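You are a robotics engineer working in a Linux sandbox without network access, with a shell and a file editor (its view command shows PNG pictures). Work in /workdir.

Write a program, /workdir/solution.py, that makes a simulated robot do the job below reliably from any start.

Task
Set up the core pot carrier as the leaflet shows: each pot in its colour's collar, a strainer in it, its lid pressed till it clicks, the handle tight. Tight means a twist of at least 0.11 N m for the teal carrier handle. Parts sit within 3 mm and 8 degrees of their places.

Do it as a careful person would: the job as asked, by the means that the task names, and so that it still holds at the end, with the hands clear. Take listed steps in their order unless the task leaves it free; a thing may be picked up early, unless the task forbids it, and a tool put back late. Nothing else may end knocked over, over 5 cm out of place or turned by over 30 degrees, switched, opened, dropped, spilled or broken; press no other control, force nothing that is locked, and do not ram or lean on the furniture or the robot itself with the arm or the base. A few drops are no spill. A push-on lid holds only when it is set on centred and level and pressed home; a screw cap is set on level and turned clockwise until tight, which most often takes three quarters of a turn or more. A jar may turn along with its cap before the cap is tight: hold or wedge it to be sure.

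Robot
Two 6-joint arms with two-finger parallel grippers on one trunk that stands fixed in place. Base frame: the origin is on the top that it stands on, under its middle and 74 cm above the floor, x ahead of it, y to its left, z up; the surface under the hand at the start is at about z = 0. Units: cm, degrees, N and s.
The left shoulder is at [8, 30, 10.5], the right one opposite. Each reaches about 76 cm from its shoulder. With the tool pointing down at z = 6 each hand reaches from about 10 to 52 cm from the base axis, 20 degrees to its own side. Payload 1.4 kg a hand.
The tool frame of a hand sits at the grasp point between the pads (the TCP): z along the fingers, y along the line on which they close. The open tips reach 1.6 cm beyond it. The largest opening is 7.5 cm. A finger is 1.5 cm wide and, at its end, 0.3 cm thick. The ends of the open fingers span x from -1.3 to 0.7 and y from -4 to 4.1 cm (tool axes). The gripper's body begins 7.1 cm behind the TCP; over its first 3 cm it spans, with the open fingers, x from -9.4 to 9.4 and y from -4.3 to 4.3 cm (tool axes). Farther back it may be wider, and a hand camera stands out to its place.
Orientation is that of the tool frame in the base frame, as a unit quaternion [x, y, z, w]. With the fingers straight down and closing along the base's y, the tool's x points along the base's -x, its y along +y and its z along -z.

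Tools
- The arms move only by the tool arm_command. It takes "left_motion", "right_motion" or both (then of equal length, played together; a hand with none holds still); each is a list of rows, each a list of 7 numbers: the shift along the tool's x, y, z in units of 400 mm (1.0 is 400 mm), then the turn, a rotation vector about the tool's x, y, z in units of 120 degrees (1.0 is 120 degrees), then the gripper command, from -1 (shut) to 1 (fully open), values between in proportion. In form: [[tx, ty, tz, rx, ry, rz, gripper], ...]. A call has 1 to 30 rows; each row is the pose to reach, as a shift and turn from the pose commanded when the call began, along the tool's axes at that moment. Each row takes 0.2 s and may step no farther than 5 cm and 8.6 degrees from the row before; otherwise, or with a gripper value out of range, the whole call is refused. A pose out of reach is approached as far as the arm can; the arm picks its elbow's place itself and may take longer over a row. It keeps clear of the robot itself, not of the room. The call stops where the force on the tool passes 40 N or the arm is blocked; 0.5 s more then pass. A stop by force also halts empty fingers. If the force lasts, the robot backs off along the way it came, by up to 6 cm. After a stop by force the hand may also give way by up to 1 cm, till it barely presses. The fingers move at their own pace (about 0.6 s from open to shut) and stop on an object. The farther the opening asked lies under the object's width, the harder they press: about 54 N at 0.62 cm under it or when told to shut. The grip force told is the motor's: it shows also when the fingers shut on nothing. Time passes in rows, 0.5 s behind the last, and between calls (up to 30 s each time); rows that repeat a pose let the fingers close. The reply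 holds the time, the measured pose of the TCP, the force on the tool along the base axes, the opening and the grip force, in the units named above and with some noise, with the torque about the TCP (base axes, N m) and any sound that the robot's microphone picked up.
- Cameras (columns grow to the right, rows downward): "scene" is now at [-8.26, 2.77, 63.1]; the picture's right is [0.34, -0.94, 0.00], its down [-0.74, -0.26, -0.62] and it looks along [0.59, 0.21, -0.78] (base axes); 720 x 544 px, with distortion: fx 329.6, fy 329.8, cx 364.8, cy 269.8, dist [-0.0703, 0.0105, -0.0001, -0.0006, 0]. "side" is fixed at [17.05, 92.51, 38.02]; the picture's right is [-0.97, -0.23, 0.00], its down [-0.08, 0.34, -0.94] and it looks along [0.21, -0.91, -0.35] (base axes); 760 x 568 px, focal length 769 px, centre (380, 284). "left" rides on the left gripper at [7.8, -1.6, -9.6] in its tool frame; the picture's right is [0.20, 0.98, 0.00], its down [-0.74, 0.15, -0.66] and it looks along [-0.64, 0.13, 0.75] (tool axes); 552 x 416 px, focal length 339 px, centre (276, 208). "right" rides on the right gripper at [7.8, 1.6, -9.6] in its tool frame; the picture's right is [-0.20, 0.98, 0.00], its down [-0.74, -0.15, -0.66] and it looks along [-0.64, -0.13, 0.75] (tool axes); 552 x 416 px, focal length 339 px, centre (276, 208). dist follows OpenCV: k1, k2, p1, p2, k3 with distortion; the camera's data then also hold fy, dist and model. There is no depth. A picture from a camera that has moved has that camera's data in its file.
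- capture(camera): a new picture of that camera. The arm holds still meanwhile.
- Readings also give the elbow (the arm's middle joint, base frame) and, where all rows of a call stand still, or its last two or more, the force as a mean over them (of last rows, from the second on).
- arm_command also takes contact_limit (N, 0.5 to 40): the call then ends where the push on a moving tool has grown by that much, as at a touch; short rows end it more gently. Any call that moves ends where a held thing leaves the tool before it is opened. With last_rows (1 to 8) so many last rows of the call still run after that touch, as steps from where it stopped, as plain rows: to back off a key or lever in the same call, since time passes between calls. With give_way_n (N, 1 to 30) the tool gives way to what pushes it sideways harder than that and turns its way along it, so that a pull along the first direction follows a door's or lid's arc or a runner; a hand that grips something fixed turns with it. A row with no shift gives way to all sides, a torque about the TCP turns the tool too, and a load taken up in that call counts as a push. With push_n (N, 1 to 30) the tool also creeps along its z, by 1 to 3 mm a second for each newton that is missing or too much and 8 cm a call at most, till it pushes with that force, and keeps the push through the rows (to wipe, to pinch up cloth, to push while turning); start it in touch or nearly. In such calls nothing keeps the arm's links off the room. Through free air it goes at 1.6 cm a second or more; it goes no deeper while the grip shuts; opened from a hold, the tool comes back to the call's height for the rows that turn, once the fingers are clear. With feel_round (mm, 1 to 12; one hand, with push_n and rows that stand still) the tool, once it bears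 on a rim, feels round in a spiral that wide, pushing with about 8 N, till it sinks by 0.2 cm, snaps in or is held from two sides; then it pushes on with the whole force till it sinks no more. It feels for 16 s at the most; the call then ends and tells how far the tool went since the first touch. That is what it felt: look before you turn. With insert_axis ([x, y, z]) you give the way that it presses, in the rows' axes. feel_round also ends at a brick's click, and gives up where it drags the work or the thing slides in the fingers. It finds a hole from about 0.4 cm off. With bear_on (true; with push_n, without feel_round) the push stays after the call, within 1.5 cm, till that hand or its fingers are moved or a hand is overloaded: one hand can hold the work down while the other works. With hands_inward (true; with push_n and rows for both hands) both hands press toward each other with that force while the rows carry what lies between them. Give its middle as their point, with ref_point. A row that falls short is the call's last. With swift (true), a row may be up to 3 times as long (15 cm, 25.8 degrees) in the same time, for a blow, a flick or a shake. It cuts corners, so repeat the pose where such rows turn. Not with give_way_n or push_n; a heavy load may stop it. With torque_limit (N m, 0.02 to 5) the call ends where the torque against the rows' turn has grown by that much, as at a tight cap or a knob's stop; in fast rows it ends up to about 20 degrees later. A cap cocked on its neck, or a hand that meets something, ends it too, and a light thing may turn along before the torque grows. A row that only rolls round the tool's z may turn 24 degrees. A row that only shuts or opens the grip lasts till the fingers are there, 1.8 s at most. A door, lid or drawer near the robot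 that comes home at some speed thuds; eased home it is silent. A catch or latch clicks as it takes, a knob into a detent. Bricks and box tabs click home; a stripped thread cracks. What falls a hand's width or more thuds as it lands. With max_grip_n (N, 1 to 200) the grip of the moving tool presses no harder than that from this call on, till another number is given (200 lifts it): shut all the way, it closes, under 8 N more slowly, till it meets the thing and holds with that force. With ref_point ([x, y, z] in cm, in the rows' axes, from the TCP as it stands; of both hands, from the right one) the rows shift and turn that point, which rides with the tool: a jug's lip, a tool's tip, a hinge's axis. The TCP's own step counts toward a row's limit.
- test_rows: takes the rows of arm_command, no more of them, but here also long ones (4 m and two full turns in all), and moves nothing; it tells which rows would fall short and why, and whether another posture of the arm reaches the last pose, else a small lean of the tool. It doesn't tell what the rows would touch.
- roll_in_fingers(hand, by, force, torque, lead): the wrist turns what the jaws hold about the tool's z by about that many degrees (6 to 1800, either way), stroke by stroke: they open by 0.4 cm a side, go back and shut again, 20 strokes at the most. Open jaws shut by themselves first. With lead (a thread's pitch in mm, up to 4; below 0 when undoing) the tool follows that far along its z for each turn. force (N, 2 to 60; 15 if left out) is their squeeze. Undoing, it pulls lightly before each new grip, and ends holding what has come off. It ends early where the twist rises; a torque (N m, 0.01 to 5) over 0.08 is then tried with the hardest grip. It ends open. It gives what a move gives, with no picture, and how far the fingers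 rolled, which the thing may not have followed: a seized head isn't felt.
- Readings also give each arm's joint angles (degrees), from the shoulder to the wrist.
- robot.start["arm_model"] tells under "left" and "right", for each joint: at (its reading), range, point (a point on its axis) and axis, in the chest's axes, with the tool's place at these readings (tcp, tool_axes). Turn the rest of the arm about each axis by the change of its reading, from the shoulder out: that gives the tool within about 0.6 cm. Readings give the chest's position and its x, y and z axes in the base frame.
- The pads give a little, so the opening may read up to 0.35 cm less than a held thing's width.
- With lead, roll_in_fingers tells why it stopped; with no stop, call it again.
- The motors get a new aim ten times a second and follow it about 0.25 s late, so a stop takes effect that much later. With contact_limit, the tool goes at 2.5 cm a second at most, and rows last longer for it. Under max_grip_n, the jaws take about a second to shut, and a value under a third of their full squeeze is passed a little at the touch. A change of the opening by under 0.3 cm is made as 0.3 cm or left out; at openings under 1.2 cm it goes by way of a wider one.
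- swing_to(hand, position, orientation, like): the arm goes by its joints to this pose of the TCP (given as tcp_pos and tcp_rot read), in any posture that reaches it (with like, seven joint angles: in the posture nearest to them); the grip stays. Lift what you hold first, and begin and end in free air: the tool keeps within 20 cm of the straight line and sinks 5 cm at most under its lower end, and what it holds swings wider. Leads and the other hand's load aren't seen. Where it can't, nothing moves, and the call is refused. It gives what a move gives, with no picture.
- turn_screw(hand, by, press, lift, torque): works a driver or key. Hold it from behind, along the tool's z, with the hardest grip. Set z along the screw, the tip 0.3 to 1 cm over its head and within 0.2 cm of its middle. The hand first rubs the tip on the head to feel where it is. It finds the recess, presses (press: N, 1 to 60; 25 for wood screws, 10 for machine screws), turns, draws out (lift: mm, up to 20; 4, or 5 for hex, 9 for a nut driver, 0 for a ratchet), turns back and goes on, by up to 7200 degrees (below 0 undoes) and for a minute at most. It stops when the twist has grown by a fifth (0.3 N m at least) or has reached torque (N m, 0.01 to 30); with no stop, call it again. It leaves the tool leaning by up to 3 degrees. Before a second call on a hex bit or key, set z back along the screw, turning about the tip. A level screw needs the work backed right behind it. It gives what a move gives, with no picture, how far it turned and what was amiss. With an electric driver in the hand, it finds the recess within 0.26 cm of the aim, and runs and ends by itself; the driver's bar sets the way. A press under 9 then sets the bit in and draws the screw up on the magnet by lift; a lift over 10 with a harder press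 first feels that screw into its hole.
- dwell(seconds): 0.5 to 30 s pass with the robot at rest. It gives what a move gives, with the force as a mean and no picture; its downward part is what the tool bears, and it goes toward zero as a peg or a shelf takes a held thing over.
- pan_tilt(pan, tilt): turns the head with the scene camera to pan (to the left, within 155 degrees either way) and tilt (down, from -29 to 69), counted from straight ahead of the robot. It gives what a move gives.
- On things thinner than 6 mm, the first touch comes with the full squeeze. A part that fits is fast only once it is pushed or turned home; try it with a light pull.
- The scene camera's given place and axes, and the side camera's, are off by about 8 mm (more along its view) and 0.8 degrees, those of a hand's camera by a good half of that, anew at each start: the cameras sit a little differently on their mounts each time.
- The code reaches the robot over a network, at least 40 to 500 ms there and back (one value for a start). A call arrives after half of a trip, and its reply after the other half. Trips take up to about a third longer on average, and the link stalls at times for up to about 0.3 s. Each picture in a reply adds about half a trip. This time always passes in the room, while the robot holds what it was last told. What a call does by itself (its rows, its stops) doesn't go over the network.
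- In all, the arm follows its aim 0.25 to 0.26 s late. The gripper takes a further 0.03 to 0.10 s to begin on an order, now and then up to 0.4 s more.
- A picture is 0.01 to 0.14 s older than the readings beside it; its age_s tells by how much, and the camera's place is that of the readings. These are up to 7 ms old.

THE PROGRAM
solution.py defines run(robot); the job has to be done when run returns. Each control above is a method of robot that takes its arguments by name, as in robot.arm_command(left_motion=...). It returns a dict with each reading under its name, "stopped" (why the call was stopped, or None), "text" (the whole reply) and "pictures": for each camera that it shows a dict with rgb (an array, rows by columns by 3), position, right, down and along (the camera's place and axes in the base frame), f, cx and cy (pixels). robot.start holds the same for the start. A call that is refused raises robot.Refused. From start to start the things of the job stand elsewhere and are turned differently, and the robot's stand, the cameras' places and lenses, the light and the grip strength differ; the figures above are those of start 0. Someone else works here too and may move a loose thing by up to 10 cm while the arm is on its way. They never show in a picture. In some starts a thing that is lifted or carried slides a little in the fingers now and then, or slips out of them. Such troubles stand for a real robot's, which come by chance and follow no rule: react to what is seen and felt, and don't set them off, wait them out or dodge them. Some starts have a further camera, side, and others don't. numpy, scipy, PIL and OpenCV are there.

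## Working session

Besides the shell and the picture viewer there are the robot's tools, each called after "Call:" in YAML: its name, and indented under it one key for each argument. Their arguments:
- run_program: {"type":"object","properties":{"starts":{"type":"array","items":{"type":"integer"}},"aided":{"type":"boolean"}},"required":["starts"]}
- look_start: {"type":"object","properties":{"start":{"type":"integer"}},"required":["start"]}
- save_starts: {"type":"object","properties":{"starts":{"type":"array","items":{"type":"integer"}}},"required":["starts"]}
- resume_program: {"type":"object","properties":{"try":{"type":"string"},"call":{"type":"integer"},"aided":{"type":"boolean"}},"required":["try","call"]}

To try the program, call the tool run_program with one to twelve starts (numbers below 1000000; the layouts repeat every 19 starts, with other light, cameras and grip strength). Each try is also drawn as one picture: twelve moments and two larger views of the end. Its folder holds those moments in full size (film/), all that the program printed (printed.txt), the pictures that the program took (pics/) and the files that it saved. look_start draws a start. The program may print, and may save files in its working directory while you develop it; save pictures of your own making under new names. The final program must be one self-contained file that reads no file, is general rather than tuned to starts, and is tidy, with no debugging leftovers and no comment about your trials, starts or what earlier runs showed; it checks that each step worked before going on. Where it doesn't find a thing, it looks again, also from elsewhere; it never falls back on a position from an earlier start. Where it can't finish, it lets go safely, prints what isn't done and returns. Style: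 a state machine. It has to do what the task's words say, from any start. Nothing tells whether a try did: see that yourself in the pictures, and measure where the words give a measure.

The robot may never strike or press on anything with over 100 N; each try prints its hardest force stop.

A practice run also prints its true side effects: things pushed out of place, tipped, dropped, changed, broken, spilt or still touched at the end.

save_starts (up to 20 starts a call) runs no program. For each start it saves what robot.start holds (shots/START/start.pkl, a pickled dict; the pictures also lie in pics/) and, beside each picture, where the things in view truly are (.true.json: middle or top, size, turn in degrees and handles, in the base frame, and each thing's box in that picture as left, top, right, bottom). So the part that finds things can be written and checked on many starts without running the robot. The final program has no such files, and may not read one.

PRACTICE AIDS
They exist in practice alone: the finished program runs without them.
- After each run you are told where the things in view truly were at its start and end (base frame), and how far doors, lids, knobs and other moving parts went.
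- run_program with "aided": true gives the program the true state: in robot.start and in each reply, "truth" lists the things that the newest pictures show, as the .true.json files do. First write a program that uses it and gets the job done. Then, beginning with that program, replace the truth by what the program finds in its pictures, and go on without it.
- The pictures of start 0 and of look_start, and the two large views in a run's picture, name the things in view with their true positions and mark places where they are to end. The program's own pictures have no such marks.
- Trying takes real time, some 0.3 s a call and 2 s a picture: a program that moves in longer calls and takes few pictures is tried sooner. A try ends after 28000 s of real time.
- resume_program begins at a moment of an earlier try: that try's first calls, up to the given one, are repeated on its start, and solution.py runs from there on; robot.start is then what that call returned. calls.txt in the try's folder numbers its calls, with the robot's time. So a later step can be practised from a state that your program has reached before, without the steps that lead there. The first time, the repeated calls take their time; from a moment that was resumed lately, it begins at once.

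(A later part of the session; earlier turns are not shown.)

```bash
cd /workdir && cat src/d_arm.py src/c_belief.py
```

```text
# ---------------------------------------------------------------------------------------------- moving

WIDE = 7.5
FINGER_POINTS = np.array([  # x, y from the inner face, z and a radius
    (0.55, 0.28, 1.6, 0), (-0.55, 0.28, 1.6, 0), (0.55, 0, 1.6, 0), (-0.55, 0, 1.6, 0), (0.55, 0.45, 0.8, 0),
    (-1.3, 0.3, 0.8, 0), (0.55, 0.65, 0, 0), (-0.7, 0.65, 0, 0), (-2.1, 0.3, 0, 0.1), (0.5, 0.8, -1.5, 0.4),
    (-1.4, 0.8, -1.5, 0.4), (-3.5, 0.2, -1.5, 0.4), (0.4, 1.5, -3.5, 0.8), (-3, 1.2, -3.5, 0.8), (-6.3, 0.2, -3.5, 0.7),
    (0.3, 2.2, -5, 1.0), (-4, 1.8, -5, 1.0), (-9.1, 0.2, -4.9, 1.0)])
BODY_POINTS = np.array([(x, y, -8, 1.8) for x in (-8.4, -4.4, -0.4) for y in (-3.2, 0, 3.2)]
                       + [(-4.4, 0, z, 3.8) for z in (-11, -14, -17)] + [(2.5, 0, -11.6, 1.8)])


class Stopped(Exception):
    """A move ended before its last row."""


class Arm:
    """An arm. Its readings follow the model; the hand follows the chain, which is off by these errors:
    six joint offsets, six plays, four sags under the arm's weight, and the base's shift and tilt."""

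    parent = None
    PLAY = np.array([0.14, 0.04, 0.04, 0.07, 0.07, 0.07])
    DRAG = np.array([0.14, 0.30, 0.25, 0.23, 0.27, 0.21])  # how far friction keeps each joint behind its command

    def __init__(self, link, side, belief):
        start = link.robot.start
        self.link, self.side, self.belief = link, side, belief
        self.model, self.chain = (Chain(start["arm_model"][side], np.array(start["chest position"])) for _ in range(2))
        self.sign = 1 if side == "left" else -1
        self.errors = np.r_[np.zeros(12), 0.05, 0.05, 0.5, 1.8, np.zeros(4), -0.6]
        self.angles = self.held = self.pressed = None
        self.grip, self.clasp, self.fingers_seen = 1.0, 0.0, 0
        self.note(start)
        # In its first posture the hand's place is read to a few millimetres, whatever the joints' errors are.
        self.nudge(np.r_[np.zeros(16), self.read.p - self.hand.p, 0, 0])
        tie = np.eye(21)
        tie[16:19] = -self.slopes(self.hand.p)[:3]
        tie[16:19, 16:19] = np.eye(3)
        sizes = np.r_[0.6, 0.9, 1.1, 2.5, 2.0, 2.5, self.PLAY, 0.08, 0.15, 0.35, 0.8, 0.25, 0.25, 0.25, 0.4, 0.6]
        belief.enrol(self, tie @ np.diag(sizes ** 2) @ tie.T)
        self.park = self.tucked(self.true[0])
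        self.command, self.command_known = self.read, False
        self.mount = self.read.inverse() @ camera_pose(start["pictures"][side])
        self.camera = Camera(belief, side, self, self.mount, spread(0.35, 0.35))

    @property
    def parked(self):
        return abs(self.true - self.park).max() < 8

    @property
    def empty(self):
        return not self.held or self.opening < self.clasp - 0.8

    def note(self, reply):
        self.opening = reply[self.side + "_gripper_width"]
        self.force, self.torque = np.array(reply[self.side + "_ft_force"]), np.array(reply[self.side + "_torque"])
        self.note_pose(Pose(Rotation.from_quat(reply[self.side + "_tcp_rot"]).as_matrix(), reply[self.side + "_tcp_pos"]))

    def note_pose(self, read):
        angles = self.model.inverse(read.R, read.p)
        if self.angles is not None:
            change = bends(angles - self.angles)
            kept = np.exp(-np.maximum(abs(change) - 0.05, 0) / 0.8)
            self.errors[6:12] *= kept
            self.belief.loosen(self.slot[6:12], np.diag(self.PLAY ** 2 * (1 - kept ** 2)), kept)
            self.belief.loosen(self.slot[:6], np.diag(2e-5 * np.minimum(abs(change), 30)))
        self.read, self.angles = read, angles
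        self.nudge(0.0)

    def torques(self, angles):
        """What the weights of the links put on shoulder, elbow and the wrist's two bending joints (N m)."""
        shoulder, elbow, fore, wrist = self.chain.joints(angles)
        R, p = self.chain.forward(angles)
        masses = ((0.8, (shoulder + elbow) / 2), (0.6, elbow), (0.6, (elbow + fore) / 2), (0.4, fore), (0.7, wrist),
                  (0.65, p + R @ (-4.4, 0, -9)))
        across, sideways = self.axes(angles)
        pivots = ((shoulder, across, 0), (elbow, across, 2), (fore, across, 4), (wrist, sideways, 5))
        return 0.098 * np.stack([sum(mass * np.sum(np.cross(pivot - at, UP) * axis, -1) for mass, at in masses[first:])
                                 for pivot, axis, first in pivots], -1)

    @staticmethod
    def axes(angles):
        return heading(angles[..., 0] + 90), (about(2, angles[..., 0]) @ about(1, angles[..., 3]))[..., 0]

    def correction(self, angles):
        change = np.zeros_like(angles) + self.errors[:6] + self.errors[6:12]
        change[..., 1:5] += self.errors[12:16] * self.torques(angles)
        return unbend(change)

    def readings_for(self, angles):
        return angles - self.correction(angles - self.correction(angles))

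    def nudge(self, step):
        self.errors += step
        self.chain.base = self.model.base + self.errors[16:19]
        self.chain.footing = about(0, self.errors[19]) @ about(1, self.errors[20])
        self.true = self.angles + self.correction(self.angles)
        self.hand = Pose(*self.chain.forward(self.true))

    def pose(self):
        return self.hand

    def slopes(self, pivot):
        shoulder, elbow, fore, wrist = self.chain.joints(self.true)
        across, sideways = self.axes(self.true)
        base = self.chain.base
        axes = np.radians([UP, across, across, across, sideways, self.hand.axis, (1, 0, 0), (0, 1, 0)])
        twists = np.c_[np.cross(axes, pivot - np.array([base, shoulder, elbow, fore, wrist, wrist, base, base])), axes].T
        return np.c_[twists[:, :6], twists[:, :6], twists[:, 1:5] * self.torques(self.angles), np.eye(6, 3), twists[:, 6:]]

    def margin(self, angles):
        return self.chain.margin(self.readings_for(angles))

    def balls(self, angles, opening):
        """Middles and radii of balls that cover the hand and then, in the last four, the end of the forearm."""
        finger = FINGER_POINTS + (0, opening / 2, 0, 0)
        points = np.vstack([finger, finger * (1, -1, 1, 1), BODY_POINTS, (7.9, -1.6 * self.sign, -11.2, 2.6)])
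        R, p = self.chain.forward(angles)
        _, elbow, fore, wrist = self.chain.joints(angles)
        links = np.stack([wrist - 5.5 * self.axes(angles)[1], fore, (2 * fore + elbow) / 3, (fore + 2 * elbow) / 3], -2)
        hand = points[:, :3] @ np.swapaxes(R, -1, -2) + p[..., None, :]
        return np.concatenate([hand, links], -2), np.r_[points[:, 3], 3.6, 4.8, 4, 4]

    def hulls(self, own):
        """Sets of points whose hulls cover the arm in a picture; its own camera needs the fingers exactly."""
        shapes = [self.hand((FINGER + (0, self.opening / 2, 0)) * (1, sign, 1)) for sign in (1, -1)]
        cube = np.array(np.meshgrid(*[(-0.8, 0.8)] * 3)).reshape(3, -1).T
        shoulder, elbow, fore, wrist = self.chain.joints(self.true)
        limbs = [(self.chain.base + 3 * UP, shoulder, 5.0), (shoulder, elbow, 4.5)]
        if not own:
            limbs += [(elbow + 2 * UP, fore + 2 * UP, 5.5), (fore, wrist, 5.5), (wrist, self.hand((-4.4, 0, -8)), 6.0),
                      (self.hand((-4.4, 0, -11.5)), self.camera.pose().p, 2.0)]
        return shapes + [np.vstack([a + size * cube, b + size * cube]) for a, b, size in limbs]

    def tucked(self, swing):
        """Joint angles with the hand high and drawn in."""
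        return self.chain.inverse(pointing(swing, 20.0), self.chain.base + 28 * heading(swing) + 20 * UP)

    def angles_for(self, pose):
        return self.chain.inverse(pose.R, pose.p)

    def tipped(self, pose, pivot):
        """The pose, with the fingers swung outward about the pivot if the wrist can't bend as far as it asks."""
        across = heading(bearing(pose.p - self.chain.base) - 90)
        R = turn(np.radians(np.arange(0, 31, 2))[:, None] * across)
        p = pivot + R @ (pose.p - pivot)
        first = np.argmax(self.margin(self.chain.inverse(R @ pose.R, p)) > 2)
        return Pose(R[first] @ pose.R, p[first])

    def aim(self):
        """Where the hand is or, while something holds it back, where it is told to be."""
        return self.hand if self.pressed is None else Pose(*self.chain.forward(self.pressed))

    def halt(self):
        self.command, self.command_known, self.pressed = self.read, False, None
        raise Stopped

    def send(self, rows, **options):
        """Plays the rows and tells whether all of them were within reach."""
        reply = self.link.call("arm_command", **{self.side + "_motion": rows}, **options)
        if reply["stopped"] or (self.held and self.empty):
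            self.halt()
        return "out of reach" not in reply["text"]

    def pass_through(self, points, rest, **options):
        """One call through joint angles, with each joint's command led by as much as it will drag."""
        wanted, leads = self.readings_for(points), [np.zeros(6)]
        for change in bends(np.diff(np.vstack([self.angles, wanted]), axis=0)):
            leads.append(np.clip(leads[-1] + 2 * change, -self.DRAG, self.DRAG))
        R, p = self.model.forward(wanted + unbend(np.array(leads[1:])))
        shifts, turns = (p - self.command.p) @ self.command.R, np.degrees(rotvec(self.command.R.T @ R))
        rows = np.c_[shifts / 40, turns / 120, np.full(len(points), self.grip)].tolist()
        within = self.send(rows + rows[-1:] * rest, **options)
        miss = self.read.step_from(Pose(*self.model.forward(wanted[-1])))
        if not within and np.linalg.norm(miss[:3]) > 0.7:
            self.halt()
        held_back = np.linalg.norm(miss[:3]) > 0.25 and self.force @ unit(miss[:3]) > 3
        gain = 0.8 if not (self.command_known and within) else 0.45 if len(points) == 1 else 0.25
        self.command = Pose(R[-1], p[-1]).moved(miss * gain * (not held_back))
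        self.command_known, self.pressed = True, points[-1] if held_back else None

    def follow(self, path, pace=3.5, opening=None, rest=0, spin=6.0, **options):
        """Moves through the joint angles of path, by pace cm and spin degrees a row at most."""
        if opening is not None:
            self.grip = grip_for(opening)
        path = np.vstack([self.angles_for(self.aim()), path[1:]])
        R, p = self.chain.forward(path)
        turns = np.degrees(np.linalg.norm(rotvec(np.swapaxes(R[:-1], 1, 2) @ R[1:]), axis=1))
        effort = np.r_[0, np.cumsum(np.maximum(np.linalg.norm(np.diff(p, axis=0), axis=1) / pace, turns / spin) + 1e-6)]
        marks = np.linspace(0, effort[-1], int(np.ceil(effort[-1])) + 1)[1:]
        points = np.stack([np.interp(marks, effort, column) for column in path.T], 1)
        pieces = np.array_split(points, int(np.ceil(len(points) / 26)))
        for piece in pieces:
            self.pass_through(piece, rest if piece is pieces[-1] else 0, **options)

    def glide(self, target, pace=2.0, rest=1, **options):
        """Moves the hand along the straight line to a pose."""
        start = self.aim()
        steps = np.linspace(0, 1, 12)[:, None] * target.step_from(start)
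        self.follow(self.chain.inverse(turn(steps[:, 3:]) @ start.R, start.p + steps[:, :3]), pace, rest=rest, **options)

    def rise(self, height, pace=1.5):
        target = self.hand.shifted(height * UP)
        self.glide(self.tipped(target, target((0, 0, 1.6))), pace)

    def jaws(self, opening, **options):
        self.grip = grip_for(opening)
        self.send([[0.0] * 6 + [self.grip]] * 2, **options)


def grip_for(opening):
    return float(np.clip((opening - 3.8) / 3.75, -1, 1))


def camera_pose(picture):
    u, _, vt = np.linalg.svd(np.array([picture["right"], picture["down"], picture["along"]], float).T)
    return Pose(u @ vt, picture["position"])


class Camera(Frame):
    def __init__(self, belief, name, parent, local, doubt):
        super().__init__(belief, parent, local, doubt)
        self.name, self.balance = name, Balance()


class Link:
    """The robot's controls; passes each reply's readings on to the arms."""

    def __init__(self, robot, belief):
        self.robot, self.clicks = robot, 0
        self.arms = [Arm(self, side, belief) for side in ("left", "right")]

    def call(self, control, **arguments):
        reply = getattr(self.robot, control)(**arguments)
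        if "left_tcp_pos" in reply:
            for arm in self.arms:
                arm.note(reply)
        self.clicks += any(sound in str(reply.get("heard")) for sound in ("snap", "click"))
        return reply
# ---------------------------------------------------------------------------------------------- believing

class Frame:
    """Something with an uncertain pose in the frame of its parent, or of the base if it has none."""

    def __init__(self, belief, parent, local, doubt):
        self.parent, self.local = parent, local
        belief.enrol(self, doubt)

    def pose(self):
        return self.parent.pose() @ self.local if self.parent else self.local

    def slopes(self, pivot):
        """How a frame at pivot that it carries moves with its errors."""
        R = self.parent.pose().R if self.parent else np.eye(3)
        return np.block([[R, -skew(pivot - self.pose().p) @ R], [np.zeros((3, 3)), R]])

    def nudge(self, step):
        self.local = self.local.moved(step)


class Belief:
    """One Kalman filter over the errors of the arms, the cameras and the things."""

    def __init__(self):
        self.members, self.P = [], np.zeros((0, 0))

    def enrol(self, member, doubt):
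        member.slot = np.arange(len(self.P), len(self.P) + len(doubt))
        self.members.append(member)
        self.P = block_diag(self.P, doubt)

    def loosen(self, slot, doubt, kept=1.0):
        """Scales the errors in slot by kept and adds fresh doubt to them."""
        kept = np.broadcast_to(kept, len(slot))
        self.P[slot] *= kept[:, None]
        self.P[:, slot] *= kept
        self.P[np.ix_(slot, slot)] += doubt

    def slopes(self, frame, other):
        """How the frame moves against the other with each error."""
        pivot, J = frame.pose().p, np.zeros((6, len(self.P)))
        for link, sign in ((frame, 1), (other, -1)):
            while link:
                J[:, link.slot] += sign * link.slopes(pivot)
                link = link.parent
        return J

    def doubt(self, frame, other):
        J = self.slopes(frame, other)
        return J @ self.P @ J.T

    def attach(self, frame, parent):
        """Lets the frame ride with another parent from now on."""
        into = parent.pose().inverse() if parent else upright(np.zeros(3))
        J = block_diag(into.R, into.R) @ self.slopes(frame, parent)
        rows = J @ self.P
        self.P[frame.slot], self.P[:, frame.slot] = rows, rows.T
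        self.P[np.ix_(frame.slot, frame.slot)] = rows @ J.T
        frame.parent, frame.local = parent, into @ frame.pose()

    def absorb(self, frame, camera, fit, noise):
        """Takes in a fit that was made with the frame's pose as its prior, and with doubt plus noise."""
        J = self.slopes(frame, camera)
        cross = self.P @ J.T
        doubt = J @ cross + noise
        pull = (fit.information + np.linalg.inv(doubt)) @ fit.pose.step_from(frame.pose())
        gain = cross @ np.linalg.inv(np.eye(6) + fit.information @ doubt)
        self.P -= gain @ fit.information @ cross.T
        self.P = (self.P + self.P.T) / 2
        for member in self.members:
            member.nudge(gain[member.slot] @ pull)
```

```bash
cd /workdir && cat src/f_plan.py
```

```text
# ---------------------------------------------------------------------------------------------- planning

LIFT = 4.0  # how high the hand hovers over a place
TIP_HEIGHT = dict(pot=1.5, strainer=2.5, lid=0.7, handle=5.75)  # of the fingertips over an upright part's foot
KNOB_OPENING = 4.0
YAWS = np.arange(0.0, 360, 10)
SEAT_LEANS = {12: 0.0, 6: 0.15, 18: 0.3, 0: 0.5, 24: 1.2}  # leans of the hand, and what each costs
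SCREW_LEANS = {0: 0.0, 6: 0.5, 12: 1.0, 20: 2.0}
# The hand's lean as it takes a part and as it leaves it, and what that costs; the part tips by the difference.
SHIFTS = tuple((lean, lean, cost) for lean, cost in {12: 0.0, 4: 0.1, 20: 0.2, 28: 0.6, -12: 0.8, -22: 1.2, 36: 1.5, 42: 2.5}.items())
HANDLE_TURNS = ((38, -52, 0.0), (30, -60, 0.1), (44, -46, 0.1), (-24, 66, 0.5), (-18, 72, 0.8))
PART_TURNS = ((44, -22, 0.0), (-22, 44, 0.0), (38, -20, 0.5), (-18, 40, 0.5))
LID_TURNS = ((-30, 52, 0.0), (-28, 48, 1.0), (-24, 48, 2.0))  # from its back onto its side


def hold(height, lean, depth=0.0):
    """The hand's pose in the frame of a part whose axis passes, at a height, depth behind the fingertips."""
    R = pointing(0.0, lean)
    return Pose(R, UP * height - R @ (-0.1, 0, 1.6 - depth))


def grip_on(part, tilt, lean, turning):
    """The hold on a part that rests with a tilt of 0, 90 or 180 either way, for a hand with that lean."""
    if tilt == 0:
        return hold(TIP_HEIGHT[part.kind], lean)
    if part.kind == "handle" and (turning or abs(tilt) == 90):
        return hold(np.mean(HANDLE[3][1:]), tilt + lean, 0.5)
    return hold(part.height / 2, tilt + lean, 0.3)


def spare_grip(part, tilt, lean):
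    """Another hold on a lying part: on the handle's foot, or on the two ends of any other."""
    if part.kind == "handle":
        return hold(HANDLE[0][2] / 2, tilt + lean, 0.4)
    return Pose(about(1, -tilt) @ about(2, 90.0), UP * part.height / 2) @ hold(0.0, lean, 0.3)


def by_ends(grip):
    return abs(grip.R[2, 1]) > 0.7


def breadth(part, grip):
    return part.height if by_ends(grip) else 2 * part.radius


def turns_for(part, tilt):
    return HANDLE_TURNS if part.kind == "handle" else LID_TURNS if part.kind == "lid" and abs(posture(tilt)) == 180 else PART_TURNS


def all_round(place):
    return [upright(place, yaw) for yaw in YAWS]


def level_frames(pose, height, tilt):
    """The frames with a level y axis and about that tilt which describe a round part at the pose."""
    slant = angle_between(pose.axis, UP)
    if 9 < slant < 171:
        senses = [np.sign(tilt)] if abs(tilt) == 90 else [1, -1]
        return [Pose(about(2, bearing(sense * pose.axis)) @ about(1, sense * slant), pose.p) for sense in senses]
    foot = pose((0, 0, height / 2)) - UP * height / 2 * np.cos(np.radians(tilt))
    return [Pose(about(2, yaw) @ about(1, tilt), foot) for yaw in YAWS]


def posture(tilt):
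    return 90 * int(round(tilt / 90))


class Stance:
    """A pose of the hand, the pose that the part has then, and how awkward that is."""

    def __init__(self, cost, hand=None, part=None):
        self.cost, self.hand, self.part, self.stroke = cost, hand, part, 0.0


class Move:
    """One arm's taking of a part and setting it down, on the carrier if it has a berth."""

    def __init__(self, part, arm, opening, take, leave, cost, berth=None):
        self.part, self.arm, self.opening, self.take, self.leave, self.berth = part, arm, opening, take, leave, berth
        self.cost, self.tries, self.misses = cost + take.cost + leave.cost, 0, 0

    @property
    def grip(self):
        """The hand's planned pose in the part's frame."""
        return self.take.part.inverse() @ self.take.hand


def cheapest(options):
    return min((option for option in options if option and np.isfinite(option.cost)), key=lambda option: option.cost, default=None)


class Planner:
    def __init__(self, bench):
        self.bench, self.spurned = bench, []

    def spurn(self, hand):
        """Makes poses like one in which something went wrong less welcome."""
        self.spurned.append(hand)

    def costs(self, arm, poses, grip, opening, ignore, lift=LIFT):
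        """How awkward the grip is on a part at each of the poses, together with the way up from there."""
        R = np.array([pose.R for pose in poses])
        R, p = R @ grip.R, np.array([pose.p for pose in poses]) + R @ grip.p
        low, high = arm.chain.inverse(R, p), arm.chain.inverse(R, p + lift * UP)
        margin = np.minimum(arm.margin(low), arm.margin(high))
        cost, fits = np.full(len(p), np.inf), margin > 2
        if fits.any():
            gap = np.minimum(*(self.bench.clearance(arm, angles[fits], opening, ignore) for angles in (low, high)))
            cost[fits] = np.where(gap > 0.15, 0.5 / np.clip(gap, 0.15, 3), np.inf) + 5 / np.minimum(margin[fits], 30)
        for hand in self.spurned:
            cost += 2.5 * np.exp(-(span(p, hand.p) / 4) ** 2 - (3 - np.sum(R * hand.R, (1, 2))) / 0.2)
        return cost + 0.3 * (low[:, 5] / 90) ** 2

    def stance(self, arm, poses, grip, opening, ignore, lift=LIFT, extra=0.0):
        """The best way to stand with the grip on a part, which may have any of the poses."""
        cost = self.costs(arm, poses, grip, opening, ignore, lift) + extra
        best = int(np.argmin(cost))
        return Stance(cost[best], poses[best] @ grip, poses[best])

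    def taking(self, arm, part, poses, grip):
        """The stance and the opening with which to come down on a part."""
        for spare, extra in ((1.8, 0.0), (1.0, 0.8)):
            stance = self.stance(arm, poses, grip, breadth(part, grip) + spare, [part], extra=extra)
            if stance.cost < 3:
                break
        return stance, breadth(part, grip) + spare

    def leaving(self, arm, part, grip, berth, foot):
        """The stance in which a part is seated; for the handle, the one that begins the best stroke."""
        below = [part] + [other for other in self.bench.parts if other.berth == berth]
        if part.kind != "handle":
            return self.stance(arm, all_round(foot), grip, 2 * part.radius + 0.7, below)
        poses = all_round(foot)
        cost, stances = self.costs(arm, poses, grip, KNOB_OPENING, below, 1.3), []
        for steps in (18, 15, 12, 9, 6, 4):
            total = np.mean([np.roll(cost, k) for k in range(steps + 1)], 0) + 12 / steps
            best = int(np.argmin(total))
            stances.append(Stance(total[best], poses[best] @ grip, poses[best]))
            stances[-1].stroke = YAWS[steps]
        return min(stances, key=lambda stance: stance.cost)

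    def seating(self, part, pose, berth, foot):
        """The best move of a part that stands at the pose straight to its seat, where its foot is to be."""
        moves = []
        for arm in self.bench.arms:
            for lean, cost in (SCREW_LEANS if part.kind == "handle" else SEAT_LEANS).items():
                grip = grip_on(part, 0, lean, False)
                leave = self.leaving(arm, part, grip, berth, foot)
                if np.isfinite(leave.cost):
                    take, opening = self.taking(arm, part, level_frames(pose, part.height, 0), grip)
                    moves.append(Move(part, arm, opening, take, leave, cost, berth))
        return cheapest(moves)

    def spots(self, part, count=24):
        """Bare places on the table, well apart, that lie handy for the arm nearest the disc."""
        bench, room = self.bench, max(part.radius, part.height / 2) + 1.5
        free = cv2.distanceTransform(np.uint8(bench.bare), cv2.DIST_L2, 5) * MAP_STEP
        free = np.minimum(free, bench.over_table(bench.grid) - 4)
        for other in bench.parts + [bench.disc]:
            if other.loose and other is not part:
                free = np.minimum(free, span(bench.grid, other.middle()) - max(other.radius, other.height / 2) - 3 * bool(other.stuck))
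        main = min(bench.arms, key=lambda arm: span(arm.chain.base, bench.disc.pose().p))
        score = abs(span(bench.grid, main.chain.base) - 30) / 6 + np.maximum(12 - bench.over_table(bench.grid), 0) / 4
        score += (span(bench.grid, part.middle()) + span(bench.grid, bench.disc.pose().p)) / 30
        score += np.where(free < room, np.inf, 0.8 * np.maximum(room + 2 - free, 0))
        for _ in range(count):
            if np.isfinite(score.min()):
                spot = bench.grid[np.unravel_index(score.argmin(), score.shape)]
                score[span(bench.grid, spot) < 4.5] = np.inf
                yield spot

    def onward(self, part, spot, tilt, berth, foot):
        """For each yaw, how awkward the next move is of a part that is left on the spot with that tilt."""
        if posture(tilt) == 0:
            move = self.seating(part, upright(spot), berth, foot)
            return move.cost if move else 12.0
        costs = []
        for arm in self.bench.arms:
            for take, leave, cost in turns_for(part, tilt):
                rest = abs(posture(tilt)) * np.sign(leave - take)
                poses = [part.resting(spot, yaw + 180 * (rest * tilt < 0), rest) for yaw in YAWS]
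                costs.append(cost + self.costs(arm, poses, grip_on(part, rest, take, True), 2 * part.radius + 1.8, [part]))
        return np.min(costs, 0) + 5.0

    def transfer(self, part, leans, berth, foot):
        """The best move of a part to a bare place, with any of the pairs of leans, from where it can go on."""
        ways, moves, rest = [], [], posture(part.tilt)
        for arm in self.bench.arms:
            for take, leave, cost in leans:
                for tilt in {rest * np.sign(leave - take)} if leave != take else {rest, -rest}:
                    grips = [grip_on(part, tilt, take, leave != take)]
                    if leave == take and rest == 90:
                        grips.append(spare_grip(part, tilt, take))
                    for grip in grips:
                        stance, opening = self.taking(arm, part, level_frames(part.pose(), part.height, tilt), grip)
                        if np.isfinite(stance.cost):
                            ways.append((stance.cost + cost, arm, grip, stance, opening, cost, tilt + take - leave))
        ways = sorted(ways, key=lambda way: way[0])[:5]
        for spot in self.spots(part) if ways else ():
            onward, found = {}, []
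            for _, arm, grip, stance, opening, cost, tilt in ways:
                poses = [part.resting(spot, yaw, tilt) for yaw in YAWS]
                if np.isfinite(self.costs(arm, poses, grip, opening, [part]).min()):
                    if posture(tilt) not in onward:
                        onward[posture(tilt)] = self.onward(part, spot, tilt, berth, foot)
                    leave = self.stance(arm, poses, grip, opening, [part], extra=onward[posture(tilt)])
                    found.append(Move(part, arm, opening, stance, leave, cost))
            moves += [cheapest(found)] if cheapest(found) else []
            if len(moves) >= 4 and cheapest(moves).cost < 4 + 2 * len(moves):
                break
        return cheapest(moves)

    def next_move(self, part, berth, foot):
        """The move that brings a loose part to its seat, or nearer to that."""
        if posture(part.tilt) == 0:
            move, good = self.seating(part, part.pose(), berth, foot), 4.5
        else:
            move, good = self.transfer(part, turns_for(part, part.tilt), berth, foot), 9.0
        if move and move.cost < good:
            return move
        return cheapest([move, self.transfer(part, SHIFTS, berth, foot)])

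    def putting_away(self, arm, part):
        """The stance in which a held part can be left on a bare place, as upright as the hand's hold allows."""
        grip = part.local.inverse()
        lean = np.degrees(np.arctan2(grip.axis[0], -grip.axis[2]))
        for tilt in sorted((0, 90, -90, 180, -180), key=lambda tilt: abs(lean - tilt - 10))[:2]:
            for spot in self.spots(part):
                stance = self.stance(arm, [part.resting(spot, yaw, tilt) for yaw in YAWS], grip, arm.clasp + 1.8, [part])
                if np.isfinite(stance.cost):
                    return stance
        return None

    def pressing(self, lid):
        """The move of shut fingertips onto the middle of a lid."""
        below = [part for part in self.bench.parts if part.berth == lid.berth]
        moves = []
        for arm in self.bench.arms:
            for lean, cost in SEAT_LEANS.items():
                stance = self.stance(arm, all_round(lid.pose().p), hold(lid.height, lean), 0.0, below, 3.0)
                moves.append(Move(lid, arm, 0.0, stance, stance, cost + 1.5 * arm.parked, lid.berth))
        return cheapest(moves)

    def screwing(self, handle):
        """The move of an open hand to the start of a stroke on the handle, once that stands on the carrier."""
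        moves = []
        for arm in self.bench.arms:
            for lean, cost in SCREW_LEANS.items():
                stance = self.leaving(arm, handle, grip_on(handle, 0, lean, False), handle.berth, handle.pose().p)
                moves.append(Move(handle, arm, KNOB_OPENING, stance, stance, cost, handle.berth))
        return cheapest(moves)

    def viewpoint(self, arm, target, distance=24, roll=0, lean=10, lowest=12):
        """A pose from which the hand's camera has the target in clear view, a little over the middle of its picture."""
        yaw, leans, away = (a.ravel() for a in np.meshgrid(YAWS, np.arange(-16, 50, 8), distance + np.arange(-4, 22, 4)))
        R = pointing(yaw, leans)
        p = target - R @ arm.mount.p - away[:, None] * (R @ arm.mount.R @ unit((0, -0.12, 1)))
        p[:, 2] = np.maximum(p[:, 2], lowest)
        angles, sight = arm.chain.inverse(R, p), target - p - R @ arm.mount.p
        ahead = np.sum(unit(sight) * (R @ arm.mount.axis), 1)
        line = target - np.linspace(0, 1, 12)[:, None, None] * sight
        passing = np.min([post.distance(line) for post in self.bench.posts], (0, 1))
        cost = abs(away - distance) / 8 + abs(leans - lean) / 25 + abs(angles[:, 5] - roll) / 50
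        cost += 60 * np.maximum(0.95 - ahead, 0) + np.maximum(5 - passing, 0)
        fits = np.flatnonzero((arm.margin(angles) > 4) & (ahead > 0.88) & (passing > 1))
        fits = fits[np.argsort(cost[fits])][:300]
        if not len(fits):
            return None
        gap = self.bench.clearance(arm, angles[fits], WIDE)
        best = fits[np.argmin(cost[fits] + np.where(gap > 1.5, 2 * np.maximum(3 - gap, 0), np.inf))]
        return Pose(R[best], p[best]) if gap.max() > 1.5 else None

    def parking(self, arm):
        """Joint angles with the hand high and swung outward, as far as it stays over the table."""
        for swing in arm.sign * np.arange(72.0, -1, -8):
            angles = arm.tucked(swing)
            inside = self.bench.over_table(arm.chain.base + 34 * heading(swing)) > 0
            if inside and self.bench.clearance(arm, angles[None], WIDE)[0] > 3:
                break
        return angles

    @staticmethod
    def raised(arm, angles, height):
        """The same pose higher up, drawn in and tipped outward as far as the arm's reach asks."""
        R, p = arm.chain.forward(angles)
        share = np.linspace(0, 1, 11)[:, None]
        options = arm.chain.inverse(turn(0.5 * share * heading(angles[0] - 90)) @ R, p + height * UP - 6 * share * heading(angles[0]))
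        margin = arm.margin(options)
        return options[np.argmax(margin > 3)] if margin.max() > 3 else angles

    def route(self, arm, goal, opening):
        """Joint angles along a clear way from where the arm is to the goal's."""
        start = arm.true

        def dense(keys):
            legs = [keys[0][None]]
            for a, b in zip(keys, keys[1:]):
                far = np.linalg.norm(arm.chain.forward(a)[1] - arm.chain.forward(b)[1]) + abs(a - b).max() / 6
                legs.append(np.linspace(a, b, int(far / 1.5) + 2)[1:])
            return np.vstack(legs)

        ways = [[]] + [[self.raised(arm, start, h), self.raised(arm, goal, h)] for h in (2.5, 5, 9, 14)]
        ways += [[way[0], arm.tucked(start[0]), arm.tucked(goal[0]), way[1]] for way in (ways[1], ways[3])]
        ends = self.bench.clearance(arm, np.array([start, goal]), opening)
        best = (-np.inf, None)
        for way in ways:
            path = dense([start, *way, goal])
            places = arm.chain.forward(path)[1]
            needed = np.minimum(1.8, np.min(ends[:, None] - 0.1 + 0.25 * span(places[[0, -1], None], places), 0))
            spare = np.min(self.bench.clearance(arm, path, opening) - needed)
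            if spare > best[0]:
                best = (spare, path)
            if spare >= 0:
                break
        return best[1]
```

```bash
cd /workdir && cat src/a_geometry.py && cat src/z_debug.py 2>/dev/null || cat dev/z_debug.py; cat build.py; cat tmp/ed1.py; cat dev/h1.py
```

```text
import cv2
import numpy as np
from scipy.linalg import block_diag
from scipy.spatial.transform import Rotation

# Lengths are in cm and angles in degrees, except where a name or comment says otherwise.
UP = np.array([0.0, 0.0, 1.0])
COLOURS = ("red", "orange", "yellow", "green", "blue", "purple")  # clockwise round the disc
HUES = dict(red=0, orange=25, yellow=49, green=137, blue=218, purple=267, teal=184)

DISC_RADIUS, DISC_TOP, COLLAR_CIRCLE = 8.11, 1.3, 5.6
COLLAR_OUTER, COLLAR_INNER, COLLAR_TOP = 2.03, 1.69, 2.2
STUD_TOP, TRAY_TOP = 2.1, 0.37
SHAPES = dict(pot=(1.615, 2.97, 1.4), strainer=(1.295, 3.45, 1.06), lid=(1.905, 1.74, 1.66))  # radius, height, bore
HANDLE = ((1.19, 0.0, 1.18), (0.65, 1.18, 5.7), (1.12, 5.7, 5.88), (1.32, 5.88, 7.03), (1.12, 7.03, 7.2))  # radius, from, to
SEAT = dict(pot=DISC_TOP, strainer=1.78, lid=3.72, handle=DISC_TOP)  # height of a part's foot on the carrier
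POT_RIM = SEAT["pot"] + SHAPES["pot"][1]


def unit(v):
    v = np.asarray(v, float)
    return v / np.maximum(np.linalg.norm(v, axis=-1, keepdims=True), 1e-12)


def wrap(angle):
    return (np.asarray(angle) + 180.0) % 360.0 - 180.0


def bearing(v):
    v = np.asarray(v)
    return np.degrees(np.arctan2(v[..., 1], v[..., 0]))


def heading(angle):
    a = np.radians(angle)
    return np.stack([np.cos(a), np.sin(a), np.zeros_like(a)], -1)


def span(a, b):
    """Horizontal distance."""
    return np.linalg.norm(np.asarray(a)[..., :2] - np.asarray(b)[..., :2], axis=-1)


def at_height(p, z):
    return np.array([p[0], p[1], z], float)


def angle_between(a, b):
    return float(np.degrees(np.arccos(np.clip(unit(a) @ unit(b), -1, 1))))


def ramp(x, low, high):
    return np.clip((x - low) / (high - low), 0.0, 1.0)


def about(axis, angle):
    """Rotation matrices about the base axis 0, 1 or 2."""
    a = np.radians(angle)
    i, j = (axis + 1) % 3, (axis + 2) % 3
    m = np.zeros(np.shape(a) + (3, 3))
    m[..., axis, axis] = 1
    m[..., i, i] = m[..., j, j] = np.cos(a)
    m[..., j, i] = np.sin(a)
    m[..., i, j] = -np.sin(a)
    return m


def skew(v):
    return np.cross(np.eye(3), v)


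def turn(rotvec):
    return Rotation.from_rotvec(rotvec).as_matrix()


def rotvec(matrix):
    return Rotation.from_matrix(matrix).as_rotvec()


def turn_onto(a, b):
    """The smallest rotation that takes direction a to direction b."""
    axis = np.cross(unit(a), unit(b))
    if np.linalg.norm(axis) < 1e-9:
        axis = np.cross(a, [0.6, 0.8, 0.1])
    return turn(unit(axis) * np.radians(angle_between(a, b)))


def pointing(yaw, lean):
    """Tool axes with a level closing line: fingers down, their tips swung by lean toward yaw."""
    return about(2, yaw) @ about(1, 180.0 - np.asarray(lean, float))


class Pose:
    """Axes (as columns) and origin of a frame."""

    def __init__(self, axes, origin):
        self.R, self.p = np.array(axes, float), np.array(origin, float)

    def __matmul__(self, other):
        return Pose(self.R @ other.R, self.R @ other.p + self.p)

    def __call__(self, points):
        return np.asarray(points) @ self.R.T + self.p

    def inverse(self):
        return Pose(self.R.T, -self.R.T @ self.p)

    def shifted(self, shift):
        return Pose(self.R, self.p + shift)

    def moved(self, step):
        """Shifted by step[:3] and turned about its origin by the rotation vector step[3:] (radians)."""
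        return Pose(turn(step[3:]) @ self.R, self.p + step[:3])

    def step_from(self, other):
        return np.r_[self.p - other.p, rotvec(self.R @ other.R.T)]

    @property
    def axis(self):
        return self.R[:, 2]


def upright(point, yaw=0.0):
    return Pose(about(2, yaw), point)


def bends(angles):
    """Turns the slopes of an arm's links into the angles between them."""
    return np.concatenate([angles[..., :2], np.diff(angles[..., 1:4]), angles[..., 4:]], -1)


def unbend(angles):
    return np.concatenate([angles[..., :1], np.cumsum(angles[..., 1:4], -1), angles[..., 4:]], -1)


class Chain:
    """An arm's links. Its angles are: bearing of the arm's plane; slopes of upper arm, forearm and
    wrist link from the vertical; side lean and roll of the tool."""

    def __init__(self, model, chest):
        point, at = np.array(model["point"]) + chest, model["at"]
        axis, tool = np.array(model["axis"]), np.array(model["tool_axes"]).T
        wrist = point[5] + axis[5] * ((point[6] - point[5]) @ axis[5])
        self.base, self.footing = at_height(point[0], 0.0), np.eye(3)
        self.shoulder = (span(point[1], point[0]), point[1][2])
        self.links = np.linalg.norm([point[3] - point[1], point[4] - point[3], wrist - point[4]], axis=1)
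        self.reach = tool.T @ (np.array(model["tcp"]) + chest - wrist)
        self.crook = at[1] + at[3] - angle_between(point[4] - point[3], UP)
        limits = np.array(model["range"])
        self.limits = np.array([np.sort(limits[0] * axis[0][2]), limits[1],
                                (self.crook + 14, limits[3][1]), limits[4], limits[5] - 90, limits[6]])

    def joints(self, angles):
        """Places of shoulder, elbow, forearm's end and wrist."""
        out, up = heading(angles[..., 0]) @ self.footing.T, self.footing[:, 2]
        points = [self.base + out * self.shoulder[0] + up * self.shoulder[1]]
        for k, length in enumerate(self.links):
            slope = np.radians(angles[..., k + 1, None])
            points.append(points[-1] + length * (out * np.sin(slope) + up * np.cos(slope)))
        return points

    def forward(self, angles):
        R = self.footing @ about(2, angles[..., 0]) @ about(1, angles[..., 3]) @ about(0, angles[..., 4]) @ about(2, angles[..., 5])
        return R, self.joints(angles)[3] + R @ self.reach

    def inverse(self, R, p):
        wrist = (p - R @ self.reach - self.base) @ self.footing
        swing = bearing(wrist)
        M = about(2, -swing) @ self.footing.T @ R
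        slope = np.arctan2(M[..., 0, 2], M[..., 2, 2]) % (2 * np.pi)
        out = np.hypot(wrist[..., 0], wrist[..., 1]) - self.shoulder[0] - self.links[2] * np.sin(slope)
        up = wrist[..., 2] - self.shoulder[1] - self.links[2] * np.cos(slope)
        far, (l1, l2) = np.hypot(out, up), self.links[:2]
        line = np.arctan2(out, up)
        upper = line - np.arccos(np.clip((far ** 2 + l1 ** 2 - l2 ** 2) / (2 * far * l1), -1, 1))
        fore = line + np.arccos(np.clip((far ** 2 + l2 ** 2 - l1 ** 2) / (2 * far * l2), -1, 1))
        side, roll = -np.arcsin(np.clip(M[..., 1, 2], -1, 1)), np.arctan2(M[..., 1, 0], M[..., 1, 1])
        return np.stack([swing, *np.degrees([upper, fore, slope, side, roll])], -1)

    def margin(self, angles):
        """How far the nearest joint is from its end."""
        q = bends(angles) + (0, 0, self.crook, -self.crook, 0, 0)
        return np.minimum(q - self.limits[:, 0], self.limits[:, 1] - q).min(-1)
# ---- debug layer
import pickle as _pk, time as _tm, traceback as _tb, re as _re
np.set_printoptions(precision=2,suppress=True,linewidth=200)
_OUT=open(globals().get('NOTES','notes.txt'),'w'); _LOG=[]; _S=dict(t=0,pic=0,truth=None,n=0)
def say(*a): print(*a,file=_OUT,flush=True)
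def _strip(r):
    r=dict(r); r['pictures']={k:{a:b for a,b in p.items() if a!='rgb'} for k,p in r.get('pictures',{}).items()}; return r
_call=Link.call
def _c(self,control,**kw):
    if not _LOG: _LOG.append(('start',{},self.robot.start))
    try: r=_call(self,control,**kw)
    except Exception as e:
        say('   REFUSED',control,repr(e)[:200]); _LOG.append((control,kw,repr(e))); raise
    _S['n']+=1; _LOG.append((control,kw,_strip(r))); _S['t']=r.get('time_s',_S['t'])
    if control=='capture': _S['pic']+=1; _S['truth']=r.get('truth'); say('  #%d pic %d %s'%(_S['n'],_S['pic'],kw['camera']))
    elif control=='test_rows':
        if 'short' in r['text']: say('  #%d test'%_S['n'],r['text'][:160])
    else:
        side='left' if 'left_motion' in kw or kw.get('hand')=='left' else 'right'; a=self.arms[side=='right']
        extra=[l for l in r['text'].split('\n') if not _re.match(r'\s*(time_s|left_|right_|chest|head|truth|left joints|right joints)',l)]
        say('  #%d t%.1f %s %s n%d'%(_S['n'],_S['t'],control[:3],side[0],len(kw.get(side+'_motion',[]))),a.hand.p,'F',a.force,'Tz',r[side+'_torque'][2],'w',a.opening,'g',r[side+'_grip_force'],r['stopped'] or '',r.get('heard') or '',' '.join(extra)[:260])
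    return r
Link.call=_c
_conf=Bench.confirm; _meas=Bench.measure
def _m(self,view,thing,start=None):
    f=_meas(self,view,thing,start); _S['fit']=f; _S['step']=f.pose.step_from(thing.pose()); return f
Bench.measure=_m
def _cf(self,view,thing,start=None,least=0.5):
    ok=_conf(self,view,thing,start,least); f=_S['fit']; st=_S['step']
    job=_S.get('job'); mv=job and job.move
    if (view.camera is not self.scene) and (thing is self.disc or (mv and thing is mv.part) or thing.parent is not None or not ok or f.surprise>15):
        say('      %s %s sup %.2f/%d chi %.0f'%('ok ' if ok else 'BAD',thing,f.support,f.count,f.surprise),'step',st[:3],np.degrees(st[3:]).round(1),'at',thing.pose().p,'tilt %.1f'%angle_between(thing.pose().axis,UP),*(('loc',thing.local.p) if thing.parent else ()),*(('miss',(thing.pose().p-job.seat_of(thing.kind,mv.berth,0))[:2]) if mv and mv.berth and thing is mv.arm.held else ()))
    return ok
Bench.confirm=_cf
def _wrap(name):
    fn=getattr(Job,name)
    def w(self):
        _S['job']=self; mv=self.move
        say('%s t%.0f'%(name.upper(),_S['t']),*((mv.part,mv.arm.side,'->',mv.berth or mv.leave.part.p,'cost %.1f'%mv.cost,'take',mv.arm.chain.inverse(mv.take.hand.R,mv.take.hand.p).round(0),'lean %.0f'%angle_between(mv.take.hand.axis,-UP),'leave',mv.arm.chain.inverse(mv.leave.hand.R,mv.leave.hand.p).round(0)) if name=='approach' else (self.part,)))
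        t=_tm.process_time(); r=fn(self)
        if _tm.process_time()-t>3: say('   cpu %.1f'%(_tm.process_time()-t))
        if name=='calibrate':
            for a in self.arms: say('   ',a.side,a.errors[:6],a.errors[12:16],'base',a.errors[16:],np.sqrt(np.diag(a.belief.P)[a.slot[:6]]),'mount',a.camera.local.step_from(a.mount)[:3],a.fingers_seen)
            say('   known',[str(p) for p in self.bench.parts if not p.known])
        return r
    w.__name__=name; setattr(Job,name,w)
import inspect as _ins
_names=list(Job.__dict__)
for _n in _names[_names.index('survey'):]:
    if _ins.isfunction(Job.__dict__[_n]) and Job.__dict__[_n].__code__.co_argcount==1 and _n not in('watch',): _wrap(_n)
_run=run
def run(robot):
    try: _run(robot)
    except BaseException:
        say(_tb.format_exc()); print(_tb.format_exc()[-150:])
    finally:
        if 'NOTES' not in globals(): _pk.dump(_LOG,open('log.pkl','wb'))
        say('END t%.0f'%_S['t'])
# ---- checkpoints
import io as _io, zlib as _zl, base64 as _b64
def _dumps(job):
    G=globals()
    class P(_pk.Pickler):
        def persistent_id(s,o):
            if isinstance(o,type) and G.get(o.__name__) is o and o.__name__!='Rotation': return ('cls',o.__name__)
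            if o is job.link.robot: return ('robot',0)
            if o is job.bench.grid: return ('grid',0)
    f=_io.BytesIO(); P(f).dump(job); return _zl.compress(f.getvalue())
def _loads(b,robot):
    G=globals()
    class U(_pk.Unpickler):
        def persistent_load(s,i): return G[i[1]] if i[0]=='cls' else robot if i[0]=='robot' else level_grid((25,0),90,MAP_STEP)
    return U(_io.BytesIO(_zl.decompress(b))).load()
import glob,sys
parts=[open(f).read().rstrip()+'\n' for f in sorted(glob.glob('/workdir/src/[a-y]_*.py'))]
for extra in sys.argv[1:]: parts.append(open('/workdir/dev/'+extra+'.py').read())
open('/workdir/solution.py','w').write('\n\n'.join(parts))
import re
def sub(f,a,b,n=1):
    s=open(f).read(); assert s.count(a)>=1,(f,a); assert n!=1 or s.count(a)==1,(f,a,s.count(a)); open(f,'w').write(s.replace(a,b))
V,D,B,P,J=['/workdir/src/'+x+'.py' for x in('b_vision','d_arm','e_bench','f_plan','g_job')]
# harness: lets parts fall on purpose, and skips those that can't be had again
_RNG=np.random.default_rng(int(globals().get('SEED',1))); _DROP={}; _PD=globals().get('PD',0.5); _SEEN=set()
_send=Arm.send
def _sd(self,rows,**o):
    p=self.held
    if p:
        if id(p) not in _DROP: _DROP[id(p)]=int(_RNG.integers(3,20)) if _RNG.random()<_PD else 10**6
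        _DROP[id(p)]-=len(rows)
        if _DROP[id(p)]<0:
            k=len(rows)+_DROP[id(p)]; _DROP[id(p)]=10**6; g=grip_for(self.clasp+0.5)
            rows=(rows+rows[-1:]*2)[:k+2]
            self.link.call('arm_command',**{self.side+'_motion':[r[:6]+[g if i>=k else -1.0] for i,r in enumerate(rows)]})
            self.link.call('arm_command',**{self.side+'_motion':[[0.0]*6+[-1.0]]*2})
            say('DROP',p,'from',p.middle(),'disc off %.1f'%span(p.middle(),_S['job'].disc.pose().p)); _SEEN.clear()
            self.command,self.command_known,self.pressed=self.read,False,None
            raise Stopped
    return _send(self,rows,**o)
Arm.send=_sd
_c2=Link.call
def _c3(self,control,**kw):
    r=_c2(self,control,**kw)
    if control=='capture':
        for t in r.get('truth') or ():
            key=(t['name'],tuple(np.round(np.array(t['centre'])/2)))
            if t.get('tilt',0)>8 and key not in _SEEN and any(w in t['name'] for w in('pot','strainer','handle')): _SEEN.add(key); say('TRUTH',t['name'][-14:],t['centre'],'tilt',t['tilt'],'pic',_S['pic'])
    return r
Link.call=_c3
_fin=Job.finish
def _finish(self):
    pend=self.pending()
    if not pend or any(a.held for a in self.arms) or self.part is None: return _fin(self)
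    kind=pend[0][0]; parts=[p for p in self.bench.parts if p.kind==kind and not p.fast]
    p=max(parts,key=lambda p:(p.tries>MOST_TRIES,not p.known)); p.fast=True; self.looks=0
    berth=p.colour or p.berth or pend[0][1]; say('SKIP',p,berth,'known',p.known,p.middle(),'tilt %.0f'%p.tilt,'pic',_S['pic'])
    order=['pot','strainer','lid','handle']
    STEPS[:]=[s for s in STEPS if not(s[1]==berth and order.index(s[0])>=order.index(kind))]
    for k in order[order.index(kind)+1:3]:
        q=[q for q in self.bench.parts if q.kind==k and not q.fast]
    return self.choose
Job.finish=_finish
MOST_TROUBLES=100; MOST_TRIES=12; MOST_LOOKS=10
Job.verify=lambda self:None
_run2=run
def run(robot):
    global _RNG
    _RNG=np.random.default_rng(int(abs(sum(robot.start['left_tcp_pos'])+sum(robot.start['right_tcp_pos']))*100)+globals().get('SEED',0)); _run2(robot)
```

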